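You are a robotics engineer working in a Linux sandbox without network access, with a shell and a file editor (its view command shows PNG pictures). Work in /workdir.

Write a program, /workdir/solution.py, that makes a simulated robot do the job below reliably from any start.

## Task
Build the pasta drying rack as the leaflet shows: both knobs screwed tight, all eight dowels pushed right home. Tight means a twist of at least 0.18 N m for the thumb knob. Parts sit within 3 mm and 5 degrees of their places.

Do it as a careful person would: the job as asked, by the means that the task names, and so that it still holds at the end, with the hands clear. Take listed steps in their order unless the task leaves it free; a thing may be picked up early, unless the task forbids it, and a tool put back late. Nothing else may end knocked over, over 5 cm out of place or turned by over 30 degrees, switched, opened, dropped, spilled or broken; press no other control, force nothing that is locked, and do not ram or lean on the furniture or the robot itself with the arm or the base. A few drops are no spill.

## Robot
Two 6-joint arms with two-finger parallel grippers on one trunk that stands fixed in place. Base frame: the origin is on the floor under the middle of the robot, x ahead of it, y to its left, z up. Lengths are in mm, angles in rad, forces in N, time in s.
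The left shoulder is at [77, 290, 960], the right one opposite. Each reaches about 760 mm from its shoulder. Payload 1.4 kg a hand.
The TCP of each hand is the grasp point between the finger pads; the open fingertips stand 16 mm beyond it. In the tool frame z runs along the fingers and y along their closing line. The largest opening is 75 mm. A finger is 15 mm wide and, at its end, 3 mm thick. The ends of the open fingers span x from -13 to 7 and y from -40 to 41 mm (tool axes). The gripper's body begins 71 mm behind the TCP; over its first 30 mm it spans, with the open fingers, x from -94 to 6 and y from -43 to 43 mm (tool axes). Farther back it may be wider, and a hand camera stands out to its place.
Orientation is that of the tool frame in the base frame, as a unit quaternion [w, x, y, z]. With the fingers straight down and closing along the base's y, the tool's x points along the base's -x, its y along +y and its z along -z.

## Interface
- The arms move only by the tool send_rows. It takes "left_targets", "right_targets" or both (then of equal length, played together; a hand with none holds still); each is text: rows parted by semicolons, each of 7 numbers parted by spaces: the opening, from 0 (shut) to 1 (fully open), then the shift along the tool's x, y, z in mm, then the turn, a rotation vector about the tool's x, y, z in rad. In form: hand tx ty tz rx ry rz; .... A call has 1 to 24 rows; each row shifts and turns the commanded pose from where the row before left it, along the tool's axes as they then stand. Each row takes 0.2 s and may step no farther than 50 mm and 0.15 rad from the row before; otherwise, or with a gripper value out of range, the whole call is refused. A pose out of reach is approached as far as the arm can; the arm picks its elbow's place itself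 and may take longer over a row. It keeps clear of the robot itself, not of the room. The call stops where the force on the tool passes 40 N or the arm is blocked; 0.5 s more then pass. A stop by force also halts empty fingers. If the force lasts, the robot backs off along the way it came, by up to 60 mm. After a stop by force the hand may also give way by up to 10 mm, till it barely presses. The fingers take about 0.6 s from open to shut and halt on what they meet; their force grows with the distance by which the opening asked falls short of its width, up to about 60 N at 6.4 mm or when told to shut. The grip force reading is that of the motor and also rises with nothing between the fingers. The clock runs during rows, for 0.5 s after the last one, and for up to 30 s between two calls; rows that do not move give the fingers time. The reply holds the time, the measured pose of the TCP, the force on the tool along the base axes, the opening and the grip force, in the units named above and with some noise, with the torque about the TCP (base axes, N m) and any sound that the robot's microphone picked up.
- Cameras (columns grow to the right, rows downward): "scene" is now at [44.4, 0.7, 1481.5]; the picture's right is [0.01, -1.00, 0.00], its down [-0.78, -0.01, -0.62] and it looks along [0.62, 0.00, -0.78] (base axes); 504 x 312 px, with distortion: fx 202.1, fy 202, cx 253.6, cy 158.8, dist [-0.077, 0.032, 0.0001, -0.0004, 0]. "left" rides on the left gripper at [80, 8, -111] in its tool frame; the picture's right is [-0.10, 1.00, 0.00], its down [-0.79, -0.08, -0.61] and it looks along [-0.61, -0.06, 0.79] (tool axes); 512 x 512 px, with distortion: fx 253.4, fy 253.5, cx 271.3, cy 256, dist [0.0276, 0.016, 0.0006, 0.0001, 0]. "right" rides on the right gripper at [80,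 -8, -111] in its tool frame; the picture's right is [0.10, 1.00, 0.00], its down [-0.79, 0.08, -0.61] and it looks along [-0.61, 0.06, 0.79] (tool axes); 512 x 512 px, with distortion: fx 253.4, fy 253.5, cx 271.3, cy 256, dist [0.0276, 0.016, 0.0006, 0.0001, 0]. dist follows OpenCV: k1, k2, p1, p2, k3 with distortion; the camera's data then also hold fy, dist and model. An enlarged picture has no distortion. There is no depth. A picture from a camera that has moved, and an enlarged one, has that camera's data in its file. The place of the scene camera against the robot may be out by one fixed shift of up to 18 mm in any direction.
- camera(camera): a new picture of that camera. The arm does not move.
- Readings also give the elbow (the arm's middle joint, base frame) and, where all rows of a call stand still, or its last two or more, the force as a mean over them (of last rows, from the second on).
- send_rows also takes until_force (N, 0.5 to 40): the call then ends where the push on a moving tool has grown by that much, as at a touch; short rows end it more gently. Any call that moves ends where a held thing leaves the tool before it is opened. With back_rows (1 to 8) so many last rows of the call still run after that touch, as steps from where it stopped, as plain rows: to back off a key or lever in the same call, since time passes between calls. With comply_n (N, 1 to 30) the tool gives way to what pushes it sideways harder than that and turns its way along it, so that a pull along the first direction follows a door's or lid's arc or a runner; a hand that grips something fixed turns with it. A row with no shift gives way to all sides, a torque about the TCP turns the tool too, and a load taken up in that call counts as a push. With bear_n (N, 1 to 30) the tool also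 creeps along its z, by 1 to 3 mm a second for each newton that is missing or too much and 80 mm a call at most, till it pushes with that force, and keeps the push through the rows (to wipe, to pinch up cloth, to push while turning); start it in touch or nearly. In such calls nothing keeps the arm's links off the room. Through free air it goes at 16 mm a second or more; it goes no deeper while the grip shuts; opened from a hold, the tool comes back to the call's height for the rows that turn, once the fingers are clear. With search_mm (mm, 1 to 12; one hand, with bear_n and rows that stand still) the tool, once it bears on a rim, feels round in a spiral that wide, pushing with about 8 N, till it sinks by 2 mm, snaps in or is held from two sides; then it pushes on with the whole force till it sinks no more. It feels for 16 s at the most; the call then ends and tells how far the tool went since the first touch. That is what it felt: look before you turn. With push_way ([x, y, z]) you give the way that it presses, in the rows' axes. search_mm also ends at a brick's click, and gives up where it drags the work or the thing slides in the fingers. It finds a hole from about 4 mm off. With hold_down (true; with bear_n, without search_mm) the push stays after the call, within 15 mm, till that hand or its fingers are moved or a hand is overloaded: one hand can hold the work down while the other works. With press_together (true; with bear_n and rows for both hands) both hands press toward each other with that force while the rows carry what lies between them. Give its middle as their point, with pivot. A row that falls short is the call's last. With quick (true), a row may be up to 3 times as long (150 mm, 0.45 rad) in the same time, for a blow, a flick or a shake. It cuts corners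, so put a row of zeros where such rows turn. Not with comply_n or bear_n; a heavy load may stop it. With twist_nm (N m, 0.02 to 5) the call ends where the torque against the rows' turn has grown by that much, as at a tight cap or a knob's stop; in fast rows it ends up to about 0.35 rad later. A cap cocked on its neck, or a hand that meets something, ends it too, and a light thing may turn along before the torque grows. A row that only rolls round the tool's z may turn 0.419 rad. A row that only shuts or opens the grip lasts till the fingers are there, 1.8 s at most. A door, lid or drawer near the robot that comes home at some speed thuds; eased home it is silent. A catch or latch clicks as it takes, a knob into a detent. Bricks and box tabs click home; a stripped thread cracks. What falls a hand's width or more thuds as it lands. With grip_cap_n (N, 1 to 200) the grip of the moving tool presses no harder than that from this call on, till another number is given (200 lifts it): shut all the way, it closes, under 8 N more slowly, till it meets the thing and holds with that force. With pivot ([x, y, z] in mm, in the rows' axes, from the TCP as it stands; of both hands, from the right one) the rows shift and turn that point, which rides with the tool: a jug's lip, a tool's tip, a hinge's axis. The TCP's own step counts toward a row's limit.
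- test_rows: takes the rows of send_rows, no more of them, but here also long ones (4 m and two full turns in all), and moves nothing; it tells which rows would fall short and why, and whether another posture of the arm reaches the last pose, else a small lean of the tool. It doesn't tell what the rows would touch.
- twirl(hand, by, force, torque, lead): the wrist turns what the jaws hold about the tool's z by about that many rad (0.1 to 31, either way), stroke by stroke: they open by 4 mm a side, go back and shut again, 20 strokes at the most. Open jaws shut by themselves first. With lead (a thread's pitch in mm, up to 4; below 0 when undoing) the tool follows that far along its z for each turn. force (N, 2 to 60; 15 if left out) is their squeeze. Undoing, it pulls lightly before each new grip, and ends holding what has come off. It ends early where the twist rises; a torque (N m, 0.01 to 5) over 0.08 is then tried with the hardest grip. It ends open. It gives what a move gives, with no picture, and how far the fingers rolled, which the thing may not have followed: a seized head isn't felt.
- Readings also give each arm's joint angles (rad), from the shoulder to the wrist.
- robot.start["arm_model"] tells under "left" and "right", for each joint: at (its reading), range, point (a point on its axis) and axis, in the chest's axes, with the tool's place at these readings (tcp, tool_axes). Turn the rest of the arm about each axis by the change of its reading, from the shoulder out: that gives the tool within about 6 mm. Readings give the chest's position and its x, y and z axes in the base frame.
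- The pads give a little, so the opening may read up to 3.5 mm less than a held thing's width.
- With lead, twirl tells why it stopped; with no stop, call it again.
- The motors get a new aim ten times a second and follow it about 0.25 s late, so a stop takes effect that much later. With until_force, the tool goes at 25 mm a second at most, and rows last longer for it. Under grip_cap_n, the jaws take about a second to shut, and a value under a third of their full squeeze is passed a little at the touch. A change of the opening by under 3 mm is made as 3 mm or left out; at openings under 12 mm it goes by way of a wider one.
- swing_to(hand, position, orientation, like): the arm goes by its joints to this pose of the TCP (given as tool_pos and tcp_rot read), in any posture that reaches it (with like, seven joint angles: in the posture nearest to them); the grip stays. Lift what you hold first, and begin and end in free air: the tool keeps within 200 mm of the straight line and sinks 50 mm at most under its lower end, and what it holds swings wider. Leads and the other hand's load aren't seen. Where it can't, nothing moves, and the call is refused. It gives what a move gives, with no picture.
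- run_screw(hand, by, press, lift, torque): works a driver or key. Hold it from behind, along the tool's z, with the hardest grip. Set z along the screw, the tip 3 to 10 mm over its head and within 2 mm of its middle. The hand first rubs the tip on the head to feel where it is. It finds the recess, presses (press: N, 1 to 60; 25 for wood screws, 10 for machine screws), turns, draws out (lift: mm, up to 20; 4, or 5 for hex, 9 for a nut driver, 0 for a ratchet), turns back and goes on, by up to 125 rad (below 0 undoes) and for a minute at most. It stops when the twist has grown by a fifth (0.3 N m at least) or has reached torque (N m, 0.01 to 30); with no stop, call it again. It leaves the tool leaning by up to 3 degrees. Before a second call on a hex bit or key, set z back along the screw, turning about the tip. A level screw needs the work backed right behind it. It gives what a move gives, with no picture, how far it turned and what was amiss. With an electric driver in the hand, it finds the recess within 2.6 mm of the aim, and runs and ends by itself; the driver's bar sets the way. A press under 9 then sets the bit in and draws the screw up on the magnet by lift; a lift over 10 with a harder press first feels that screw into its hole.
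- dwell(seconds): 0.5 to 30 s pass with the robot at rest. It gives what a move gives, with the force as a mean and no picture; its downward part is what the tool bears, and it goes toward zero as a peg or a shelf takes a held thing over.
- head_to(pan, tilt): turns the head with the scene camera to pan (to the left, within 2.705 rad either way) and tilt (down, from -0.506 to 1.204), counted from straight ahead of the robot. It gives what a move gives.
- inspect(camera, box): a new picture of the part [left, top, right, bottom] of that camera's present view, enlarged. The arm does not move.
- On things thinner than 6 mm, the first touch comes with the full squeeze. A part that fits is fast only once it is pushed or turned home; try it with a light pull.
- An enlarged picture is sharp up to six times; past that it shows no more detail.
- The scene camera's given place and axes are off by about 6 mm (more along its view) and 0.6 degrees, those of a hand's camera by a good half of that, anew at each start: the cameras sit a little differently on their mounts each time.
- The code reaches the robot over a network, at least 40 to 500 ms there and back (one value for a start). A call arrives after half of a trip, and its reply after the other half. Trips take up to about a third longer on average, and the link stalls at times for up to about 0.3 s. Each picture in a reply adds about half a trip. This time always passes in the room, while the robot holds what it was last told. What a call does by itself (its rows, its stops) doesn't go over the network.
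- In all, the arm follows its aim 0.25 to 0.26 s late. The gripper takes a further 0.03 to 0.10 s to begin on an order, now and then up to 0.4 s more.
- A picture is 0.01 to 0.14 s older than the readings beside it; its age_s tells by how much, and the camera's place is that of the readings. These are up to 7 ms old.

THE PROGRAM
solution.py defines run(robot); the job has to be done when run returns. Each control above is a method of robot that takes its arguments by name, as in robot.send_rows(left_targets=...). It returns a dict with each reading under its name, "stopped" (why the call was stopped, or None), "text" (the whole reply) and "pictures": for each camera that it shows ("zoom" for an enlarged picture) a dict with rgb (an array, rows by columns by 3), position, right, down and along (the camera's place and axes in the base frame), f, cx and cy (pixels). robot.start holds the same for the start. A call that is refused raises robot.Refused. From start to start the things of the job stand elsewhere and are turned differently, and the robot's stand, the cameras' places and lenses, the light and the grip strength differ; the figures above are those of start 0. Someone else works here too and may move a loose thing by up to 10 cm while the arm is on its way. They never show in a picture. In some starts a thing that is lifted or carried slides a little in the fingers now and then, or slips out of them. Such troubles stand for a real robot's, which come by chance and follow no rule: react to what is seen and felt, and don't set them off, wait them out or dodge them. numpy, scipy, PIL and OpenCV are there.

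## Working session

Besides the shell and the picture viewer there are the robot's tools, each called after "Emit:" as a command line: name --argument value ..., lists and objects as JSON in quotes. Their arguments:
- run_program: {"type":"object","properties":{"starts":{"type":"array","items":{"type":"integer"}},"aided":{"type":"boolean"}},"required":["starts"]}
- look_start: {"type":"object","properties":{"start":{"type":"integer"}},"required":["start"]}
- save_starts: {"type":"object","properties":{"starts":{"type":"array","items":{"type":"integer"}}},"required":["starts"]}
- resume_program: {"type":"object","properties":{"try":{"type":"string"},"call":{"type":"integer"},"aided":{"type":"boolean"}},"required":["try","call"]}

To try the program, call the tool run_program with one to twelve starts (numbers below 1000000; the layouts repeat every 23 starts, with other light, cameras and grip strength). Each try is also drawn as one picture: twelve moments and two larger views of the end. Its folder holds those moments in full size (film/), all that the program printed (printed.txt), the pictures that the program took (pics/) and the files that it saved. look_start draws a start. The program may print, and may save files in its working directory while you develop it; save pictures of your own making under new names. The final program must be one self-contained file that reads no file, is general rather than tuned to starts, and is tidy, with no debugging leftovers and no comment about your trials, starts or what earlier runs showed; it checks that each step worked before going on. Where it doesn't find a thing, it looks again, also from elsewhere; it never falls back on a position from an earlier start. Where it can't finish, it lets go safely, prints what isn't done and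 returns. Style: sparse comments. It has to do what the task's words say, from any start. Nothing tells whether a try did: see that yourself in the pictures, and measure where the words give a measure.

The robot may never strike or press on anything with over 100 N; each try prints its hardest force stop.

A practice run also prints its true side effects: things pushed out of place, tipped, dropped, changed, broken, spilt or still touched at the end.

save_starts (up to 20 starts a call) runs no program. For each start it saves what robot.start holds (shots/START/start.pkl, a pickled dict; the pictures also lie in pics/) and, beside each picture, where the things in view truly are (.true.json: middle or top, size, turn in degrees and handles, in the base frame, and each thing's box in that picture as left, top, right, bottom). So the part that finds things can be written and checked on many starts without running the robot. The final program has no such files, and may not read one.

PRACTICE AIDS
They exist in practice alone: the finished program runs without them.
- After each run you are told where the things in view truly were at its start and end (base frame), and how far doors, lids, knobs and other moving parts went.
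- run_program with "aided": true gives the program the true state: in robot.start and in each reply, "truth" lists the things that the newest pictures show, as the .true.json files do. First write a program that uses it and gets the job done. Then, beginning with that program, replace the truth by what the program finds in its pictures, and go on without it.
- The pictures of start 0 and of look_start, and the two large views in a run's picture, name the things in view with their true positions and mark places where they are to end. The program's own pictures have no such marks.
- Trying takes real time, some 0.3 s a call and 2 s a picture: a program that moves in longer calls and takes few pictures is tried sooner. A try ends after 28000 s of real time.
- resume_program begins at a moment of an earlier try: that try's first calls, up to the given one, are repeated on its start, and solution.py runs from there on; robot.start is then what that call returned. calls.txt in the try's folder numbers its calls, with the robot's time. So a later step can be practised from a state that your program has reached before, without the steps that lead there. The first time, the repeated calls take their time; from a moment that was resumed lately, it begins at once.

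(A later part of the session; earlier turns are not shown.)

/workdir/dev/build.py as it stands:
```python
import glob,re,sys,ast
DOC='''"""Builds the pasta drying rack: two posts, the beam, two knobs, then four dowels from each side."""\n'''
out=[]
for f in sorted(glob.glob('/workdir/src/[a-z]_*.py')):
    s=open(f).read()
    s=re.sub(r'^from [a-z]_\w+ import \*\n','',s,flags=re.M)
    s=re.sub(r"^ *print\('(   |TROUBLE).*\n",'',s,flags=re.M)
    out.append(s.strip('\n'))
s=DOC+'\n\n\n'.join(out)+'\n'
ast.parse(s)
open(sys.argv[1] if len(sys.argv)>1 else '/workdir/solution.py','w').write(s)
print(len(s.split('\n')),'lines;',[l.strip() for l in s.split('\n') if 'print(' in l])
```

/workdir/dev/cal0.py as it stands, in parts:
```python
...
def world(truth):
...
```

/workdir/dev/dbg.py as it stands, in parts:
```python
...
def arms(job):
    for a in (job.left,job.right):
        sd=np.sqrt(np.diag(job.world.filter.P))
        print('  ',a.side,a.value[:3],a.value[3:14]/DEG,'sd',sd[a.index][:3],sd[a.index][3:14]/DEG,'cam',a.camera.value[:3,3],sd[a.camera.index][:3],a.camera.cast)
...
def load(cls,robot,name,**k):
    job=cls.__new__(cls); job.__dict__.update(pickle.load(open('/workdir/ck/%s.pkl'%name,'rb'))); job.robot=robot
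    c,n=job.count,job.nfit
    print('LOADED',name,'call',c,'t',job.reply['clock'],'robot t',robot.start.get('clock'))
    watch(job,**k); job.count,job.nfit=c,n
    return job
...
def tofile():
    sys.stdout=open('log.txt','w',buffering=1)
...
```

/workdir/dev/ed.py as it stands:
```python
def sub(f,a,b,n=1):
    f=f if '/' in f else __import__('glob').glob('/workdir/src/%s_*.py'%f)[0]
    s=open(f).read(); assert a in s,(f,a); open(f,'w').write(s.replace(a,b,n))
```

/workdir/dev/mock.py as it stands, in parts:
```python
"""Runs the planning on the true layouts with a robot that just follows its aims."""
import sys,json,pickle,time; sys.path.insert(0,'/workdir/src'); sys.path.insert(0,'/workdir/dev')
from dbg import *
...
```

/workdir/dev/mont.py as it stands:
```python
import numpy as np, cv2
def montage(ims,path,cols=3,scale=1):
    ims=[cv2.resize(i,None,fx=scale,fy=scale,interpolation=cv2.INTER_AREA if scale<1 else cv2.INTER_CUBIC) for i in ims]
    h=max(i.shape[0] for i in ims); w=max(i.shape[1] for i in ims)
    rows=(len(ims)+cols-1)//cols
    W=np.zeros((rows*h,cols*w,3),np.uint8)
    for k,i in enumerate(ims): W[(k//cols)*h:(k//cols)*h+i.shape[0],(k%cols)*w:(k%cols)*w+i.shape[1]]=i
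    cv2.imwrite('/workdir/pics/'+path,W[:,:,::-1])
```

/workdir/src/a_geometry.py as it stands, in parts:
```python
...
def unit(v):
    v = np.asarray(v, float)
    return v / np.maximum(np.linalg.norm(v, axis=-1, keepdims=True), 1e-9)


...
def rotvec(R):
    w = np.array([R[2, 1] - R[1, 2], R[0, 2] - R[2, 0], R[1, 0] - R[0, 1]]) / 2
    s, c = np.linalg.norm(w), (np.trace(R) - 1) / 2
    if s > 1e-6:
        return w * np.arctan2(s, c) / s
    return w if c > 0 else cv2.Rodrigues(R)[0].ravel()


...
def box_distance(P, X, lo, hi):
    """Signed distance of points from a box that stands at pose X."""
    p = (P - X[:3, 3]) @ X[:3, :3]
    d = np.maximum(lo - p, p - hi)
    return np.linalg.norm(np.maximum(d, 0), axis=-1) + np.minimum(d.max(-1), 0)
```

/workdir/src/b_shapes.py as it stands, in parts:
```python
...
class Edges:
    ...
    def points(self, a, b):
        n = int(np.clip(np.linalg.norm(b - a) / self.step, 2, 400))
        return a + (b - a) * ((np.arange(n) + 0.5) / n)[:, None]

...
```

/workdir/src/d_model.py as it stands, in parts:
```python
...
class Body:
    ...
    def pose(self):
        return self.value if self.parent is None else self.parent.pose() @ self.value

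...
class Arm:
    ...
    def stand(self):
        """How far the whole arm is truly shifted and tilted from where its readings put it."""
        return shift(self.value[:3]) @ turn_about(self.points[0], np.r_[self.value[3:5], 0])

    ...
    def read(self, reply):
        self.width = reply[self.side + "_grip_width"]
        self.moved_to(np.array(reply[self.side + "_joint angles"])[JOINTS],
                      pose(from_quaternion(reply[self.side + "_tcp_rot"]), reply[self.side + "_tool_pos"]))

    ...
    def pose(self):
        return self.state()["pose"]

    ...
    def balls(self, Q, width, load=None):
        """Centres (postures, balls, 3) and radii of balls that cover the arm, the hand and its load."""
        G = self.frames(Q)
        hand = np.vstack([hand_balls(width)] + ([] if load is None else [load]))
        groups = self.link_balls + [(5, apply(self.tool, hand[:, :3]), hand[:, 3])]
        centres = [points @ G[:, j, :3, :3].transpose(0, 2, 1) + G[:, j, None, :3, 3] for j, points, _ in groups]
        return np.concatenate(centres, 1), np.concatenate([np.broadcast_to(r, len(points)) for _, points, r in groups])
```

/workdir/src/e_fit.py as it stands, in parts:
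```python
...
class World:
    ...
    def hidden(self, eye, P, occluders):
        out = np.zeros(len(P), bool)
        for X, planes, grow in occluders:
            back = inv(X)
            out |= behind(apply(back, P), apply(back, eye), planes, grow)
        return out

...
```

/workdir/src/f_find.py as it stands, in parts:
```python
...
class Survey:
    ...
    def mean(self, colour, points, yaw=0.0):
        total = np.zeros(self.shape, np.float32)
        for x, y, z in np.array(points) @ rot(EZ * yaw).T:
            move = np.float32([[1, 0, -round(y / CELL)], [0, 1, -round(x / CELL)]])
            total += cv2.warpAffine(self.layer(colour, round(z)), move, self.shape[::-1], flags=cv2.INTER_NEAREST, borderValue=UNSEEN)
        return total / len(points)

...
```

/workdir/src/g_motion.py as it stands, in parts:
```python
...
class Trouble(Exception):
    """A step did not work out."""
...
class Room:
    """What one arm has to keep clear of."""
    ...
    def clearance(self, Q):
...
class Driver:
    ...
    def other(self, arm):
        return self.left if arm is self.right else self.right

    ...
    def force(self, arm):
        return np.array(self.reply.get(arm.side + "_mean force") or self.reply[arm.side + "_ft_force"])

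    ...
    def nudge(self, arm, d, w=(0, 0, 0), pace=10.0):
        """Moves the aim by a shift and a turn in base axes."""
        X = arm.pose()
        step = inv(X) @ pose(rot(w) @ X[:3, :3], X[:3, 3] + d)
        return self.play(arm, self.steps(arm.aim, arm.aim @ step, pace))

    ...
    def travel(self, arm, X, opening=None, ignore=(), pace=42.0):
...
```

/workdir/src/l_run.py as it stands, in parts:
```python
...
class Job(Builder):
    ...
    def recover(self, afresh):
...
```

```bash
cd /workdir; sed -n 545,556p runs/071_start485/calls.txt; cat > solution.py <<'E'
import sys; sys.path.insert(0,'/workdir/dev')
from dbg import *
def run(robot):
    tofile()
    d=pickle.load(open('/workdir/runs/071_start485/ck553.pkl','rb')); a=d['world'].arms['left']
    r=robot.start; a.read(r); print(a.q,a.read_pose); X=a.read_pose
    out=[]; rng=np.random.default_rng(0)
    for k in range(260):
        dd=rng.standard_normal(3); dd*=rng.uniform(20,130)/np.linalg.norm(dd); w=rng.standard_normal(3)*0.25*(k>26)
        if k<27: dd=np.array([k%3-1,k//3%3-1,k//9-1.0])*60
        Y=pose(rot(w)@X[:3,:3],X[:3,3]+dd); q,m=a.ik(a.stand()@Y)
        if m<0.03: continue
        S=inv(X)@Y
        t=robot.test_rows(left_targets='1 '+' '.join('%.3f'%v for v in (*S[:3,3],*rotvec(S[:3,:3]))))['text']
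        out.append((Y,q,t))
        if k<27: print(dd,q,t.replace('\n',' | ')[:300])
    pickle.dump((X,out),open('probe.pkl','wb'))
E
```

```text
545 623.5 s send_rows
546 623.6 s inspect
547 623.7 s inspect
548 623.8 s inspect
549 625.2 s inspect
550 625.4 s inspect
551 625.5 s inspect
552 625.6 s inspect
553 629.6 s send_rows
554 632.6 s send_rows
555 633.4 s swing_to
556 634.2 s swing_to
```

Emit:
resume_program --try "071_start485" --call 545 --aided true

```text
start 485: the program ran to its end; ended at 637 s after 201 calls; force stops 0; side effects: pasta knob is still touched; picture: runs/072_start485/film.png
truly, at the start (base frame, mm): pasta rack foot middle [517.0, 82.0, 762.0], turned -89.0 degrees; pasta rack post middle [599.0, -47.0, 864.0], turned -89.0 degrees; pasta rack post middle [600.0, -127.0, 864.0], turned -89.0 degrees; pasta rack beam middle [475.0, 221.0, 767.0], turned 103.0 degrees; drying dowel middle [377.0, 380.0, 766.0], turned -179.0 degrees; drying dowel middle [417.0, 380.0, 766.0], turned -179.0 degrees; drying dowel middle [457.0, 381.0, 766.0], turned -179.0 degrees; drying dowel middle [497.0, 382.0, 766.0], turned -179.0 degrees; drying dowel middle [387.0, -220.0, 766.0], turned -179.0 degrees; drying dowel middle [427.0, -220.0, 766.0], turned -179.0 degrees; drying dowel middle [467.0, -219.0, 766.0], turned -179.0 degrees; drying dowel middle [507.0, -218.0, 766.0], turned -179.0 degrees; thumb knob middle [531.0, -36.0, 760.0], turned -146.0 degrees; thumb knob middle [349.0, -90.0, 760.0], turned -6.0 degrees; blue work board middle [497.0, 82.0, 754.0], turned -89.0 degrees
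truly, at the end (base frame, mm): pasta rack foot middle [415.0, 75.0, 762.0], turned -89.0 degrees; pasta rack post middle [515.0, 77.0, 866.0], turned -92.0 degrees; pasta rack post middle [315.0, 74.0, 866.0], turned -90.0 degrees; pasta rack beam middle [415.0, 76.0, 957.0], turned 91.0 degrees; drying dowel middle [377.0, 380.0, 766.0], turned -179.0 degrees; drying dowel middle [417.0, 380.0, 766.0], turned -179.0 degrees; drying dowel middle [457.0, 381.0, 766.0], turned -179.0 degrees; drying dowel middle [497.0, 382.0, 766.0], turned -179.0 degrees; drying dowel middle [387.0, -220.0, 766.0], turned -179.0 degrees; drying dowel middle [427.0, -220.0, 766.0], turned -179.0 degrees; drying dowel middle [467.0, -219.0, 766.0], turned -179.0 degrees; drying dowel middle [507.0, -218.0, 766.0], turned -179.0 degrees; thumb knob middle [317.0, 74.0, 1010.0], turned -76.0 degrees; thumb knob middle [515.0, 77.0, 980.0], turned -82.0 degrees; blue work board middle [497.0, 82.0, 754.0], turned -89.0 degrees
```

```bash
cd /workdir; cut -c1-330 runs/072_start485/log.txt; ls runs/072_start485/film
```

```text
[ 1.31 -1.04  2.54  0.62  2.28  0.37] [[  -0.34    0.5     0.8   202.7 ]
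 [   0.2     0.87   -0.45  141.4 ]
 [  -0.92    0.01   -0.4  1025.3 ]
 [   0.      0.      0.      1.  ]]
[-60. -60. -60.] [ 1.8  -0.62  2.59  0.59  2.64  0.92] every row is in reach
[  0. -60. -60.] [ 1.41 -0.72  2.71  0.19  2.36  0.45] every row is in reach
[ 60. -60. -60.] [ 1.06 -0.62  2.71 -0.04  2.06  0.23] every row is in reach
[-60.   0. -60.] [ 1.93 -0.85  2.63  1.02  2.7   1.19] left hand would fall short: row 1 (row 1: the arm would meet the robot's body; short by 80.0 mm and 0.0 rad; another posture of the arm reaches the last pose)
[  0.   0. -60.] [ 1.3  -1.12  2.79  0.45  2.28  0.37] left hand would fall short: row 1 (row 1: the arm would meet the robot's body; short by 54.0 mm and 0.0 rad; no clear posture reaches the last pose from here; it does with the tool turned by [0.157, 0.122, 0.175] rad about the base axes)
[ 60.   0. -60.] [ 0.82 -0.94  2.8   0.14  1.85  0.12] every row is in reach
[ 60.  60. -60.] [ 0.36 -1.19  2.83  0.35  1.43 -0.07] left hand would fall short: row 1 (row 1: the arm would meet the robot's body; short by 100.0 mm and 0.0 rad; another posture of the arm reaches the last pose)
[-60. -60.   0.] [ 1.8  -0.63  2.36  0.83  2.64  0.92] every row is in reach
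[  0. -60.   0.] [ 1.41 -0.74  2.47  0.44  2.36  0.45] every row is in reach
[ 60. -60.   0.] [ 1.06 -0.67  2.48  0.23  2.06  0.23] every row is in reach
[-60.   0.   0.] [ 1.93 -0.81  2.38  1.23  2.7   1.19] every row is in reach
[0. 0. 0.] [ 1.3  -1.04  2.54  0.62  2.28  0.37] every row is in reach
[60.  0.  0.] [ 0.82 -0.92  2.56  0.36  1.85  0.12] every row is in reach
[ 0. 60.  0.] [ 0.91 -1.32  2.55  0.79  1.93  0.16] left hand would fall short: row 1 (row 1: the arm would meet the robot's body; short by 56.0 mm and 0.0 rad; no clear posture reaches the last pose from here; it does with the tool turned by [0.122, 0.227, 0.0] rad about the base axes)
[60. 60.  0.] [ 0.36 -1.1   2.58  0.51  1.43 -0.07] left hand would fall short: row 1 (row 1: the arm would meet the robot's body; short by 76.0 mm and 0.0 rad; another posture of the arm reaches the last pose)
[-60. -60.  60.] [ 1.8  -0.58  2.1   1.04  2.64  0.92] every row is in reach
[  0. -60.  60.] [ 1.41 -0.69  2.22  0.65  2.36  0.45] every row is in reach
[ 60. -60.  60.] [ 1.06 -0.64  2.23  0.45  2.06  0.23] every row is in reach
[-60.   0.  60.] [ 1.93 -0.73  2.11  1.42  2.7   1.19] every row is in reach
[ 0.  0. 60.] [ 1.3  -0.93  2.27  0.78  2.28  0.37] every row is in reach
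[60.  0. 60.] [ 0.82 -0.85  2.3   0.55  1.85  0.12] every row is in reach
[ 0. 60. 60.] [ 0.91 -1.16  2.29  0.88  1.93  0.16] every row is in reach
[60. 60. 60.] [ 0.36 -0.99  2.32  0.66  1.43 -0.07] every row is in reach
00_0s.png
01_23s.png
02_65s.png
03_89s.png
04_111s.png
05_156s.png
06_195s.png
07_276s.png
08_345s.png
09_429s.png
10_599s.png
11_637s.png
```

View /workdir/runs/072_start485/film.png

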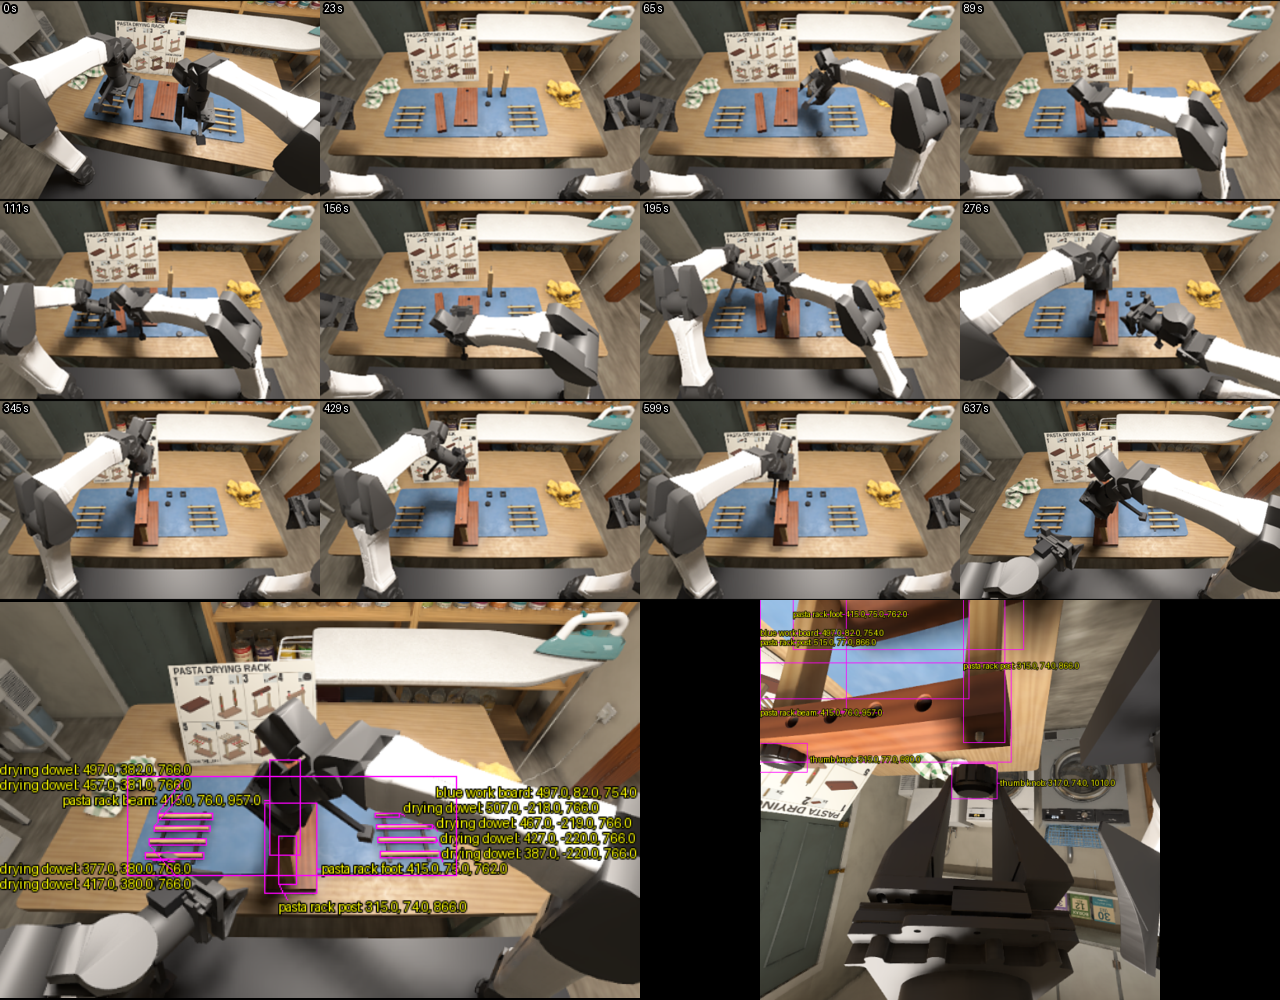

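```bash
cd /workdir; cat > /tmp/t.py <<'E'
import sys,pickle; sys.path.insert(0,'/workdir/dev')
from dbg import *
d=pickle.load(open('/workdir/runs/071_start485/ck553.pkl','rb'))
w=d['world']; a=w.arms['left']
X,out=pickle.load(open('/workdir/runs/072_start485/probe.pkl','rb'))
rows=[]
for Y,q,t in out:
    c,r=a.balls(q,75); c=c[0]
    own=cdist(c[14:],c[:6])-r[14:,None]-r[:6]
    base=np.linalg.norm(c[14:]-a.points[0],axis=1)-r[14:]
    i,j=np.unravel_index(own.argmin(),own.shape)
    tr=min((box_distance(c[6:],np.eye(4),*b)-r[6:]).min() for b in TRUNK)
    rows.append((own.min(),i,j,base.min(),tr,'body' in t, 'no clear posture' in t or 'another' in t, t[t.find('(')+1:][:60] if 'short' in t else ''))
for r in sorted(rows)[:110]: print('%.0f ball %d link %d base %.0f trunk %.0f'%r[:5],r[5],r[7][7:])
print([ (round(r[0]),round(r[4]),r[7]) for r in sorted(rows)[110:] if r[7]])
E
python3 /tmp/t.py
```

```text
-55 ball 40 link 0 base 34 trunk 70 True the arm would meet the robot's body; short by 118.0 m
-43 ball 40 link 0 base 20 trunk 45 True the arm would meet the robot's body; short by 109.0 m
-40 ball 40 link 0 base 49 trunk 82 True the arm would meet the robot's body; short by 37.0 mm
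-37 ball 40 link 0 base 56 trunk 97 True the arm would meet the robot's body; short by 56.0 mm
-32 ball 40 link 0 base 25 trunk 52 True the arm would meet the robot's body; short by 93.0 mm
-29 ball 40 link 0 base 45 trunk 42 True the arm would meet the robot's body; short by 66.0 mm
-29 ball 40 link 0 base 63 trunk 54 True the arm would meet the robot's body; short by 43.0 mm
-28 ball 40 link 0 base 63 trunk 95 True the arm would meet the robot's body; short by 24.0 mm
-26 ball 40 link 0 base 53 trunk 37 True the arm would meet the robot's body; short by 73.0 mm
-24 ball 40 link 0 base 48 trunk 54 True the arm would meet the robot's body; short by 45.0 mm
-22 ball 40 link 0 base 16 trunk 20 True the arm would meet the robot's body; short by 92.0 mm
-19 ball 40 link 0 base 57 trunk 63 True the arm would meet the robot's body; short by 20.0 mm
-19 ball 40 link 1 base 84 trunk 47 True the arm would meet the robot's body; short by 58.0 mm
-18 ball 40 link 0 base 57 trunk 65 True the arm would meet the robot's body; short by 53.0 mm
-17 ball 40 link 0 base 58 trunk 31 True the arm would meet the robot's body; short by 36.0 mm
-17 ball 40 link 1 base 85 trunk 37 True the arm would meet the robot's body; short by 118.0 m
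-16 ball 40 link 0 base 68 trunk 36 True the arm would meet the robot's body; short by 55.0 mm
-16 ball 40 link 0 base 38 trunk 25 True the arm would meet the robot's body; short by 77.0 mm
-12 ball 40 link 1 base 105 trunk 88 True the arm would meet the robot's body; short by 85.0 mm
-12 ball 40 link 0 base 72 trunk 81 True the arm would meet the robot's body; short by 23.0 mm
-12 ball 40 link 0 base 46 trunk 31 True the arm would meet the robot's body; short by 59.0 mm
-12 ball 40 link 0 base 64 trunk 65 True the arm would meet the robot's body; short by 22.0 mm
-10 ball 40 link 0 base 59 trunk 48 True the arm would meet the robot's body; short by 44.0 mm
-10 ball 40 link 0 base 85 trunk 34 True the arm would meet the robot's body; short by 60.0 mm
-10 ball 40 link 0 base 80 trunk 81 True the arm would meet the robot's body; short by 16.0 mm
-9 ball 40 link 0 base 66 trunk 61 True the arm would meet the robot's body; short by 20.0 mm
-8 ball 40 link 0 base 44 trunk 20 True the arm would meet the robot's body; short by 69.0 mm
-8 ball 40 link 0 base 83 trunk 56 True the arm would meet the robot's body; short by 66.0 mm
-7 ball 40 link 0 base 85 trunk 120 True the arm would meet the robot's body; short by 69.0 mm
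-7 ball 40 link 0 base 85 trunk 70 True the arm would meet the robot's body; short by 30.0 mm
-6 ball 40 link 0 base 54 trunk 38 True the arm would meet the robot's body; short by 100.0 m
-4 ball 40 link 0 base 82 trunk -22 True the arm would meet the robot's body; short by 101.0 m
-3 ball 40 link 0 base 83 trunk 98 True the arm would meet the robot's body; short by 76.0 mm
-2 ball 40 link 0 base 86 trunk 104 True the arm would meet the robot's body; short by 70.0 mm
-2 ball 40 link 1 base 110 trunk 83 False 
-1 ball 40 link 0 base 86 trunk 20 True the arm would meet the robot's body; short by 18.0 mm
-0 ball 40 link 0 base 64 trunk 37 True the arm would meet the robot's body; short by 54.0 mm
2 ball 40 link 0 base 82 trunk 51 False 
3 ball 40 link 0 base 92 trunk 73 False 
3 ball 40 link 0 base 91 trunk 66 False 
3 ball 40 link 0 base 69 trunk 11 True the arm would meet the robot's body; short by 88.0 mm
5 ball 40 link 0 base 95 trunk 20 False 
5 ball 40 link 0 base 98 trunk 39 False 
5 ball 40 link 0 base 88 trunk 91 False 
6 ball 40 link 0 base 79 trunk 54 False 
7 ball 40 link 0 base 75 trunk 31 True the arm would meet the robot's body; short by 80.0 mm
7 ball 40 link 2 base 131 trunk 130 False 
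7 ball 40 link 0 base 82 trunk 72 False 
9 ball 40 link 0 base 92 trunk 79 False 
10 ball 40 link 0 base 99 trunk 30 False 
10 ball 40 link 0 base 104 trunk 42 False 
12 ball 40 link 0 base 104 trunk -3 False 
12 ball 40 link 1 base 123 trunk 43 False 
12 ball 40 link 0 base 91 trunk 77 False 
15 ball 40 link 0 base 107 trunk 149 True the arm would meet the robot's body; short by 93.0 mm
15 ball 40 link 0 base 97 trunk 76 False 
15 ball 40 link 0 base 99 trunk 101 False 
16 ball 40 link 0 base 106 trunk 72 False 
17 ball 40 link 0 base 106 trunk 9 False 
18 ball 40 link 0 base 106 trunk -2 False 
18 ball 40 link 0 base 90 trunk 61 False 
19 ball 40 link 0 base 85 trunk 39 False 
19 ball 40 link 0 base 99 trunk 84 False 
19 ball 40 link 0 base 103 trunk 56 False 
21 ball 40 link 0 base 112 trunk 75 False 
21 ball 40 link 0 base 110 trunk 109 False 
21 ball 40 link 0 base 114 trunk 113 False 
22 ball 40 link 0 base 67 trunk 15 True the arm would meet the robot's body; short by 88.0 mm
23 ball 40 link 0 base 115 trunk 42 False 
23 ball 40 link 0 base 90 trunk 43 False 
24 ball 40 link 0 base 95 trunk 48 False 
25 ball 40 link 0 base 113 trunk 68 False 
26 ball 40 link 0 base 73 trunk 8 True the arm would meet the robot's body; short by 118.0 m
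26 ball 40 link 0 base 89 trunk 38 False 
27 ball 40 link 0 base 120 trunk 67 False 
28 ball 40 link 0 base 121 trunk 39 False 
28 ball 40 link 0 base 118 trunk -1 False 
28 ball 40 link 0 base 114 trunk 10 False 
28 ball 40 link 0 base 112 trunk 115 True the arm would meet the robot's body; short by 72.0 mm
28 ball 40 link 0 base 123 trunk 72 False 
28 ball 40 link 0 base 120 trunk 67 False 
29 ball 40 link 0 base 111 trunk 98 False 
31 ball 34 link 0 base 103 trunk 10 False 
33 ball 40 link 0 base 110 trunk 67 False 
34 ball 40 link 0 base 111 trunk -1 False 
34 ball 58 link 0 base 111 trunk 3 False 
35 ball 40 link 0 base 118 trunk 33 False 
35 ball 40 link 0 base 106 trunk 59 False 
35 ball 40 link 0 base 118 trunk 105 False 
35 ball 40 link 0 base 103 trunk 51 False 
36 ball 40 link 1 base 131 trunk 91 False 
36 ball 40 link 0 base 121 trunk 22 False 
37 ball 40 link 0 base 121 trunk 34 False 
37 ball 40 link 0 base 131 trunk 47 False 
38 ball 40 link 0 base 119 trunk 62 False 
38 ball 40 link 0 base 125 trunk 12 False 
38 ball 40 link 0 base 123 trunk 36 False 
38 ball 40 link 0 base 98 trunk -1 False 
39 ball 40 link 0 base 125 trunk 116 False 
39 ball 40 link 0 base 131 trunk 150 False 
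40 ball 34 link 0 base 131 trunk 7 False 
40 ball 40 link 0 base 135 trunk 10 False 
41 ball 34 link 0 base 94 trunk 15 True the arm would meet the robot's body; short by 95.0 mm
41 ball 40 link 0 base 126 trunk 65 False 
41 ball 40 link 0 base 120 trunk -12 False 
42 ball 40 link 0 base 130 trunk 100 False 
42 ball 40 link 0 base 134 trunk 58 False 
43 ball 40 link 0 base 137 trunk 65 False 
43 ball 40 link 0 base 127 trunk 77 False 
43 ball 40 link 0 base 129 trunk 19 False 
[(50, 114, "row 1: the arm would meet the robot's body; short by 45.0 mm")]
```

```bash
cd /workdir; python3 - <<'E'
import itertools
L=[l.split() for l in open('runs/070_start493/calls.txt')]
s=''
for k,g in itertools.groupby(L,key=lambda l:l[3]):
    g=list(g)
    s+=' %s%s%d'%(('[%s]'%g[0][0] if k!='send_rows' else ''),{'send_rows':'r','inspect':'i','swing_to':'S','camera':'C','head_to':'H'}[k],len(g))
print(s)
print([l for l in L if len(l)>4])
E
cat runs/070_start493/printed.txt
```

```text
 r1 [2]S2 r1 [5]S2 [7]H1 [8]C1 [9]i33 r1 [43]C1 r1 [45]C1 r1 [47]C1 r1 [49]C1 r1 [51]C1 r1 [53]S1 r1 [55]C1 r1 [57]C1 r1 [59]C1 r1 [61]C1 r1 [63]C1 r1 [65]S1 [66]i20 r1 [87]i2 r6 [95]i7 r8 [110]i4 r11 [125]i4 r7 [136]i4 r1 [141]S1 r1 [143]i1 r1 [145]i1 r1 [147]i3 r2 [152]i3 r2 [157]i2 r1 [160]i2 r9 [171]i7 r1 [179]i4 r8 [191]i4 r14 [209]i4 r6 [219]i4 r1 [224]S1 r1 [226]i1 r1 [228]i1 r1 [230]i1 r1 [232]i1 r1 [234]i1 r1 [236]i1 r1 [238]i3 r3 [244]i3 r2 [249]i2 r1 [252]i2 r7 [261]S1 r2 [264]i9 r1 [274]i6 r6 [286]i6 r11 [303]i6 r14 [323]i6 r2 [331]i3 r1 [335]i2 r8 [345]S1 r1 [347]S1 r1 [349]i7 r1 [357]i4 r7 [368]i4 r12 [384]i4 r7 [395]i3 r4 [402]S1 r1 [404]i1 r2 [407]i1 r4 [412]i1 r5 [418]i1 r4 [423]i1 r4 [428]i1 r4 [433]i1 r4 [438]i1 r4 [443]i1 r4 [448]i1 r4 [453]i1 r4 [458]i1 r2 [461]i1 r2 [464]i1 r2 [467]i1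 r2 [470]i1 r2 [473]i1 r13 [487]i1 r13 [501]i1 r15 [517]i2 r9 [528]i7 r1 [536]i4 r8 [548]i4 r10 [562]i4 r5 [571]i3 r4 [578]S1 r1 [580]i1 r2 [583]i1 r4 [588]i1 r4 [593]i1 r4 [598]i1 r4 [603]i1 r4 [608]i1 r4 [613]i1 r4 [618]i1 r2 [621]i1 r2 [624]i1 r2 [627]i1 r2 [630]i1 r17 [648]i1 r17 [666]i1 r12 [679]i2 r6 [687]i5 r8 [700]i3 r11 [714]i3 r18 [735]i3 r8 [746]i3 r2 [751]i2 r1 [754]i2 r5 [761]i5 r7 [773]i3 r13 [789]i3 r18 [810]i3 r17 [830]i3 r18 [851]i3 r17 [871]i3 r8 [882]i3 r2 [887]i2 r1 [890]i2 r6 [898]i5 r7 [910]i3 r13 [926]i3 r18 [947]i3 r8 [958]i3 r2 [963]i2 r1 [966]i2 r6 [974]i5 r8 [987]i3 r11 [1001]i3 r16 [1020]i3 r7 [1030]i3 r2 [1035]i2 r1 [1038]i2 r6 [1046]S1 r2 [1049]i5 r7 [1061]i3 r14 [1078]i3 r17 [1098]i3 r7 [1108]i3 r2 [1113]i2 r2 [1117]i2 r7 [1126]i5 r8 [1139]i3 r11 [1153]i3 r16 [1172]i3 r8 [1183]i3 r2 [1188]i2 r2 [1192]i2 r8 [1202]i5 r8 [1215]i3 r9 [1227]i3 r7 [1237]i3 r2 [1242]i2 r2 [1246]i2 r8 [1256]i5 r7 [1268]i3 r12 [1283]i3 r17 [1303]i3 r8 [1314]i3 r2 [1319]i2 r1 [1322]S1 [1323]i3 r1 [1327]i2 r4 [1333]i1 r4 [1338]i2 r2 [1342]i1 r4 [1347]S1 [1348]i3 r1 [1352]i2 r2 [1356]i1 r4 [1361]S1 [1362]i3
[]
The rack is built; the knobs took 0.37 and 0.33 N m.
```

View /workdir/runs/070_start493/film.png

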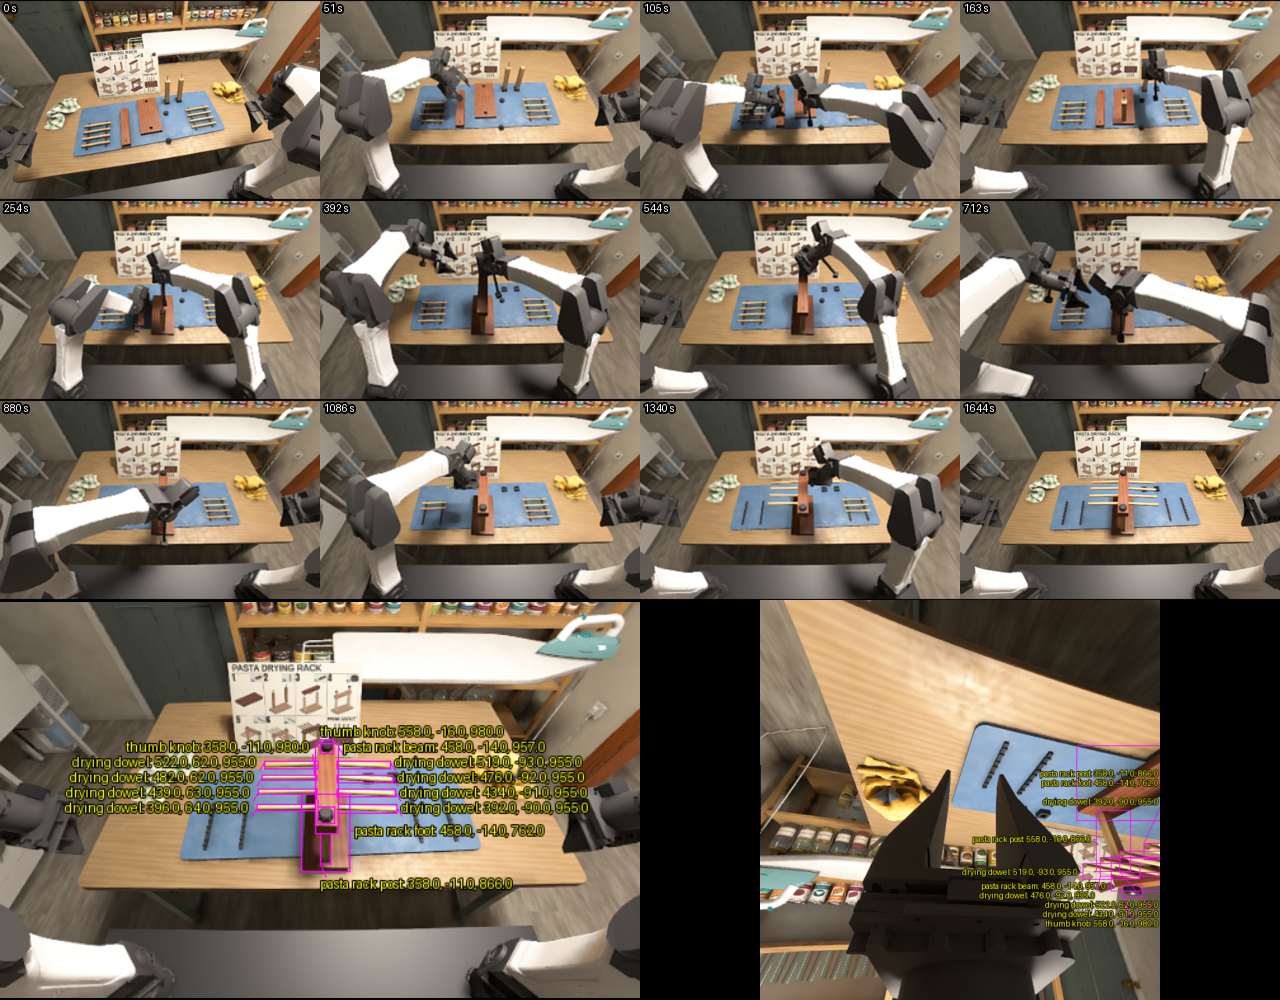

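```bash
cd /workdir; for r in 1,7 252,264 333,349 1038,1049; do sed -n ${r}p runs/070_start493/calls.txt | awk '{printf "%s:%s:%s  ", $1,$2,substr($4,1,2)} END{print ""}'; done; grep -h STOPPED runs/0[4-7]*/log.txt | cut -c1-150 | sed 's/\[[0-9]*\]//' | sort | uniq -c | sort -rn | head; grep -c STOPPED runs/0[4-7]*/log.txt | grep -v ":0"
```

```text
1:1.6:se  2:2.5:sw  3:3.4:sw  4:5.2:se  5:6.2:sw  6:7.0:sw  7:8.3:he  
252:250.5:in  253:250.8:in  254:254.2:se  255:255.1:se  256:256.0:se  257:257.6:se  258:259.5:se  259:265.1:se  260:266.2:se  261:267.1:sw  262:270.1:se  263:273.8:se  264:274.0:in  
333:327.3:in  334:334.0:se  335:334.2:in  336:334.5:in  337:338.1:se  338:339.2:se  339:340.1:se  340:341.0:se  341:342.1:se  342:343.2:se  343:344.9:se  344:348.8:se  345:349.7:sw  346:353.1:se  347:354.0:sw  348:357.4:se  349:357.6:in  
1038:1288.7:in  1039:1288.9:in  1040:1291.9:se  1041:1292.8:se  1042:1293.7:se  1043:1294.8:se  1044:1296.5:se  1045:1299.8:se  1046:1300.7:sw  1047:1306.2:se  1048:1307.1:se  1049:1307.2:in  
      1    STOPPED stopped in row 7 (left hand): the held thing left the tool; the commanded pose is now the measured one
      1    STOPPED stopped in row 6 (left hand): the held thing left the tool; the commanded pose is now the measured one
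      1    STOPPED stopped in row 5 (left hand): the held thing left the tool; the commanded pose is now the measured one
      1    STOPPED stopped in row 4 (right hand): the held thing left the tool; the commanded pose is now the measured one
runs/044_start12/log.txt:1
runs/046_start21/log.txt:1
runs/053_start3/log.txt:1
runs/057_start236/log.txt:1
```

```bash
cd /workdir; cat > solution.py <<'E'
def run(robot):
    print(robot.start['stopped']); print(robot.start['text'])
E
```

```text
(no output)
```

Emit:
resume_program --try "070_start493" --call 344

```text
start 493: the program ran to its end; ended at 349 s after 0 calls; force stops 2, the hardest at 40 N; side effects: pasta knob is still touched; picture: runs/073_start493/film.png
truly, at the start (base frame, mm): pasta rack foot middle [558.0, -25.0, 762.0], turned -88.0 degrees; pasta rack post middle [642.0, -153.0, 864.0], turned -88.0 degrees; pasta rack post middle [644.0, -233.0, 864.0], turned -88.0 degrees; pasta rack beam middle [499.0, 114.0, 767.0], turned 93.0 degrees; drying dowel middle [414.0, 270.0, 766.0], turned -178.0 degrees; drying dowel middle [454.0, 272.0, 766.0], turned -178.0 degrees; drying dowel middle [494.0, 273.0, 766.0], turned -178.0 degrees; drying dowel middle [534.0, 274.0, 766.0], turned -178.0 degrees; drying dowel middle [432.0, -329.0, 766.0], turned -178.0 degrees; drying dowel middle [472.0, -328.0, 766.0], turned -178.0 degrees; drying dowel middle [512.0, -327.0, 766.0], turned -178.0 degrees; drying dowel middle [552.0, -326.0, 766.0], turned -178.0 degrees; thumb knob middle [553.0, -131.0, 760.0], turned 80.0 degrees; thumb knob middle [373.0, -111.0, 757.0], turned -97.0 degrees
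truly, at the end (base frame, mm): pasta rack foot middle [459.0, -13.0, 762.0], turned -91.0 degrees; pasta rack post middle [559.0, -14.0, 866.0], turned -91.0 degrees; pasta rack post middle [359.0, -11.0, 866.0], turned -91.0 degrees; pasta rack beam middle [460.0, -13.0, 957.0], turned 89.0 degrees; drying dowel middle [414.0, 270.0, 766.0], turned -178.0 degrees; drying dowel middle [454.0, 272.0, 766.0], turned -178.0 degrees; drying dowel middle [494.0, 273.0, 766.0], turned -178.0 degrees; drying dowel middle [534.0, 274.0, 766.0], turned -178.0 degrees; drying dowel middle [432.0, -329.0, 766.0], turned -178.0 degrees; drying dowel middle [472.0, -328.0, 766.0], turned -178.0 degrees; drying dowel middle [512.0, -327.0, 766.0], turned -178.0 degrees; drying dowel middle [552.0, -326.0, 766.0], turned -178.0 degrees; thumb knob middle [553.0, -131.0, 760.0], turned 80.0 degrees; thumb knob middle [373.0, -110.0, 805.0], turned -96.0 degrees; blue work board middle [538.0, -26.0, 754.0], turned -88.0 degrees
None
clock: 348.8
left_tool_pos: [278.5, 477.2, 997.4]
left_tcp_rot: [0.175, 0.044, 0.983, -0.031]
left_ft_force: [2.1, 0.5, 1.3]
left_moment: [0.06, 0.04, 0.08]
left_grip_width: 61.8
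left_finger_force: 0.0
left_joint angles: [-0.744, -0.044, 0.0, 1.787, 1.189, 1.278, -0.801]
left_elbow: [65.9, 306.0, 1224.0]
right_tool_pos: [368.9, -117.8, 817.7]
right_tcp_rot: [-0.479, 0.767, -0.419, -0.085]
right_ft_force: [0.1, -0.8, -2.5]
right_moment: [-0.01, -0.05, 0.04]
right_grip_width: 29.8
right_finger_force: 51.2
right_joint angles: [0.3, 0.284, 0.0, 2.679, -0.578, 0.81, -1.525]
right_elbow: [150.0, -272.0, 1213.0]
left joints allow a turn about the tool's z of: [1.222, -3.142]
chest position: [-0.1, -0.0, 959.9]
chest axes: [[1.0, 0.0, 0.0], [0.0, 1.0, 0.0], [0.0, 0.0, 1.0]]
head pan, tilt: [0.002, 0.949]
stops so far: 2, the hardest at 40 N
```

Emit:
resume_program --try "070_start493" --call 337

```text
start 493: the program ran to its end; ended at 338 s after 0 calls; force stops 0; side effects: none; picture: runs/074_start493/film.png
truly, at the start (base frame, mm): pasta rack foot middle [558.0, -25.0, 762.0], turned -88.0 degrees; pasta rack post middle [642.0, -153.0, 864.0], turned -88.0 degrees; pasta rack post middle [644.0, -233.0, 864.0], turned -88.0 degrees; pasta rack beam middle [499.0, 114.0, 767.0], turned 93.0 degrees; drying dowel middle [414.0, 270.0, 766.0], turned -178.0 degrees; drying dowel middle [454.0, 272.0, 766.0], turned -178.0 degrees; drying dowel middle [494.0, 273.0, 766.0], turned -178.0 degrees; drying dowel middle [534.0, 274.0, 766.0], turned -178.0 degrees; drying dowel middle [432.0, -329.0, 766.0], turned -178.0 degrees; drying dowel middle [472.0, -328.0, 766.0], turned -178.0 degrees; drying dowel middle [512.0, -327.0, 766.0], turned -178.0 degrees; drying dowel middle [552.0, -326.0, 766.0], turned -178.0 degrees; thumb knob middle [553.0, -131.0, 760.0], turned 80.0 degrees; thumb knob middle [373.0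, -111.0, 757.0], turned -97.0 degrees
truly, at the end (base frame, mm): pasta rack foot middle [459.0, -13.0, 762.0], turned -91.0 degrees; pasta rack post middle [559.0, -14.0, 866.0], turned -91.0 degrees; pasta rack post middle [359.0, -11.0, 866.0], turned -91.0 degrees; pasta rack beam middle [460.0, -13.0, 957.0], turned 89.0 degrees; drying dowel middle [414.0, 270.0, 766.0], turned -178.0 degrees; drying dowel middle [454.0, 272.0, 766.0], turned -178.0 degrees; drying dowel middle [494.0, 273.0, 766.0], turned -178.0 degrees; drying dowel middle [534.0, 274.0, 766.0], turned -178.0 degrees; drying dowel middle [472.0, -328.0, 766.0], turned -178.0 degrees; drying dowel middle [512.0, -327.0, 766.0], turned -178.0 degrees; drying dowel middle [552.0, -326.0, 766.0], turned -178.0 degrees; thumb knob middle [553.0, -131.0, 760.0], turned 80.0 degrees; thumb knob middle [373.0, -111.0, 757.0], turned -97.0 degrees; blue work board middle [538.0, -26.0, 754.0], turned -88.0 degrees
None
clock: 338.1
left_tool_pos: [426.5, -11.9, 997.5]
left_tcp_rot: [0.372, -0.037, 0.926, -0.042]
left_ft_force: [0.1, -0.8, -0.2]
left_moment: [-0.01, -0.01, -0.02]
left_grip_width: 61.8
left_finger_force: 0.0
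left_joint angles: [0.813, 0.374, 0.0, 1.431, 0.717, 2.058, 0.733]
left_elbow: [139.9, 216.0, 1206.0]
right_tool_pos: [368.8, -121.4, 770.9]
right_tcp_rot: [-0.48, 0.764, -0.423, -0.086]
right_ft_force: [-1.9, -8.4, 10.8]
right_moment: [-0.13, 0.32, 0.18]
right_grip_width: 50.2
right_finger_force: 0.1
right_joint angles: [0.286, 0.548, 0.0, 2.684, -0.845, 0.803, -1.525]
right_elbow: [211.0, -255.0, 1185.0]
right joints allow a turn about the tool's z of: [3.84, -0.524]
chest position: [-0.3, -0.1, 959.9]
chest axes: [[1.0, 0.0, 0.0003], [0.0, 1.0, 0.0001], [-0.0003, -0.0001, 1.0]]
head pan, tilt: [0.002, 0.949]
```

```bash
cd /workdir; cat > /tmp/e.py <<'E'
from ed import sub
sub('g','''        near = ((self.other[0] > low - 50)''','''        least = np.minimum(least, self.arm.unfolded(centres, radii))
        near = ((self.other[0] > low - 50)''')
sub('d','''    def balls(self, Q, width, load=None):''','''    def unfolded(self, centres, radii):
        """How far the hand and its load keep from the arm's own shoulder and upper arm, given the balls of some postures."""
        upper, hand = len(self.link_balls[0][1]), sum(len(points) for _, points, _ in self.link_balls)
        own = np.concatenate([centres[:, :upper:2], np.broadcast_to(self.points[0], (len(centres), 1, 3))], 1)
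        apart = np.linalg.norm(centres[:, hand:, None] - own[:, None], axis=-1) - radii[hand:, None]
        return (apart - np.r_[radii[:upper:2] + 6, SHOULDER_RADIUS]).min((1, 2))

    def balls(self, Q, width, load=None):''')
sub('d','''FULL_OPEN = 75.0
''','''FULL_OPEN, SHOULDER_RADIUS = 75.0, 80.0
''')
sub('g','''            raise Trouble(f"the {arm.side} arm did not arrive: {stopped}")''','''            raise (NoWay if stopped == "out of reach" else Trouble)(f"the {arm.side} arm did not arrive: {stopped}")''')
sub('g','''            self.nudge(arm, d * 0.7, w * 0.7)''','''            if self.force(arm) @ unit(d) < -TOUCH:
                return
            self.nudge(arm, d * 0.7, w * 0.7)''')
sub('g','''ELBOW_ROOM = 18.0
''','''ELBOW_ROOM, TOUCH = 18.0, 9.0
''')
sub('g','''"""Works off what friction leaves between the hand and X; point is the place in the hand that matters."""''','''"""Works off what friction leaves between a point of the hand and its place at X, unless something is in the way."""''')
sub('h','''        for k in good[:60]:
            if self.world.hidden(eyes[k], points + unit(eyes[k] - points) * 20, occluders).mean() < 0.3:
                self.travel(arm, X[k])
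                return True
        return False''','''        clear = (k for k in good[:60] if self.world.hidden(eyes[k], points + unit(eyes[k] - points) * 20, occluders).mean() < 0.3)
        for k in islice(clear, 0, 30, 12):
            with suppress(NoWay):
                self.travel(arm, X[k])
                return True
        return False''')
sub('h','''        wish = away[np.argsort(np.linalg.norm(away * (1, 1.3, 0.25, 0.5), axis=1))] + (azimuth, elevation + 90, distance, roll)''',
'''        costs = np.linalg.norm(away * (1, 1.3, 0.25, 0.5), axis=1) + 250 * self.whim(len(away))
        wish = away[np.argsort(costs)] + (azimuth, elevation + 90, distance, roll)''')
sub('h','''    def cameras(self):''','''    in_a_row = 0

    def whim(self, count=None):
        """Random costs that make the choices vary once a step has failed more than once."""
        return 0.06 * max(self.in_a_row - 1, 0) * self.world.rng.random(count)

    def cameras(self):''')
sub('k','''        bodies = [body for body in bodies if not body.fitted]
''','''        bodies = [body for body in bodies if not body.fitted]
        grips, seats = ([(cost + self.whim(), X) for cost, X in choices] for choices in (grips, seats))
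''')
sub('l','''        in_a_row = in_all = 0
''','''        in_all = 0
''')
sub('l','''                if in_a_row:
                    self.recover(in_a_row == 3)''','''                if self.in_a_row:
                    self.recover(self.in_a_row == 3)''')
sub('l','''                in_a_row = 0
''','''                self.in_a_row = 0
''')
sub('l','''                in_a_row, in_all = in_a_row + 1, in_all + 1
                if in_a_row > 6 or in_all > 30:''','''                self.in_a_row, in_all = self.in_a_row + 1, in_all + 1
                if self.in_a_row > 6 or in_all > 30:''')
E
cd dev; python3 - < /tmp/e.py; cd ..; grep -n "def unit" -A4 src/a_*; cat dev/audit.sh; cat > /tmp/t.py <<'E'
import sys,pickle; sys.path.insert(0,'/workdir/dev')
from dbg import *
d=pickle.load(open('/workdir/runs/071_start485/ck553.pkl','rb'))
w=d['world']; a=w.arms['left']
X,out=pickle.load(open('/workdir/runs/072_start485/probe.pkl','rb'))
Q=np.array([q for _,q,_ in out]); u=a.unfolded(*a.balls(Q,75))
print(np.sort(u[['body' in t for _,_,t in out]]).round()); print(np.sort(u[['body' not in t for _,_,t in out]]).round()[:30])
t=time.time(); B=a.balls(np.tile(Q,(5,1)),75); t1=time.time(); a.unfolded(*B); print(t1-t,time.time()-t1)
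R=Room(w,a); t=time.time(); R.clearance(np.tile(Q,(5,1))); print(time.time()-t)
E
python3 /tmp/t.py
```

```text
16:def unit(v):
17-    v = np.asarray(v, float)
18-    return v / np.maximum(np.linalg.norm(v, axis=-1, keepdims=True), 1e-9)
19-
20-
#!/bin/bash
cd /workdir/dev; export OMP_NUM_THREADS=1 PYTHONPATH=.:$PYTHONPATH
(timeout 560 python3 mock.py $(seq $1 2 $2) audit > /tmp/m1.txt & timeout 560 python3 mock.py $(seq $(($1+1)) 2 $2) audit > /tmp/m2.txt; wait)
cat /tmp/m1.txt /tmp/m2.txt > /tmp/m.txt; grep -c "^==" /tmp/m.txt; grep "Error\|FAILED\|TROUBLE" /tmp/m.txt | sort | uniq -c
awk '/^==/{c+=$(NF-3); r+=$(NF-1); t+=$NF} END {print "calls",c,"rows",r,"time",t}' /tmp/m.txt
python3 - <<'E'
import re,collections
d=collections.defaultdict(list)
for l in open('/tmp/m.txt'):
    if l.startswith('=='): n=l.split()[1]
    m=re.match(r"\s*AUD (\S+) (\S+) (\S+) c0 (\S+) min (\S+) end (\S+) tight (\S+)mm (\S+) ball (\d+) r (\S+)",l)
    if m: d[m[1],m[2],m[3],m[8]].append((float(m[5]),float(m[7]),n,m[9]))
for k,v in sorted(d.items()): print(*k,len(v),'min',min(v),'longest',max(v,key=lambda x:x[1]))
E
[-64. -61. -60. -55. -46. -43. -42. -36. -35. -35. -34. -34. -32. -32. -26. -25. -24. -23. -22. -21. -18. -18. -16. -16. -16. -15. -14. -13. -13. -13. -11. -11. -10.  -9.  -9.  -8.  -7.  -7.  -7.
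  -5.   9.  14.  22.  44.]
[-4. -3. -3. -1. -1. -1. -1.  1.  1.  3.  4.  4.  5.  6.  6.  7.  9.  9.  9. 10. 10. 10. 11. 12. 13. 13. 14. 15. 15. 15.]
0.0033714771270751953 0.02041149139404297
0.10920262336730957
```

```bash
cd /workdir; dev/audit.sh 0 22 2>&1 | cut -c1-200
```

```text
23
calls 13824 rows 58863 time 239
draw_back let_go ['set_post'] knob 1 min (-0.0, 11.0, '8', '54') longest (-0.0, 11.0, '8', '54')
draw_back screw_down ['set_knob'] knob 3 min (1.0, 11.0, '12', '76') longest (1.0, 11.0, '12', '76')
move approach ['set_knob'] beam 8 min (-2.0, 0.0, '0', '54') longest (-0.0, 0.0, '0', '54')
move press_home ['set_post'] knob 1 min (-0.0, 0.0, '8', '54') longest (-0.0, 0.0, '8', '54')
move press_home ['set_post'] post 1 min (-1.0, 0.0, '8', '54') longest (-1.0, 0.0, '8', '54')
screw_down set_knob ['set_knob'] knob 4 min (1.0, 18.0, '21', '55') longest (1.0, 18.0, '4', '79')
start_knob set_knob ['set_knob'] beam 4 min (-2.0, 4.0, '17', '54') longest (-0.0, 11.0, '9', '54')
travel go ['set_knob'] beam 1 min (3.0, 6.0, '0', '55') longest (3.0, 6.0, '0', '55')
```

```bash
cd /workdir; python3 dev/build.py; python3 -m pyflakes solution.py 2>&1 | head; awk 'length>140' solution.py | wc -l; cp solution.py bak/solution_075.py; rm -rf bak/src_075; cp -r src bak/src_075
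```

```text
2746 lines; ['print("The rack is built; the knobs took", " and ".join(f"{twist:.2f}" for twist in self.tight.values()), "N m.")', 'print("Not done: straightening a", " and a ".join(crooked))', 'print("While standing down:", trouble)', 'print(f"Stopped because {trouble}. Not done: {\', \'.join(left) or \'moving the hands clear\'}.")']
python3.13: No module named pyflakes
0
```

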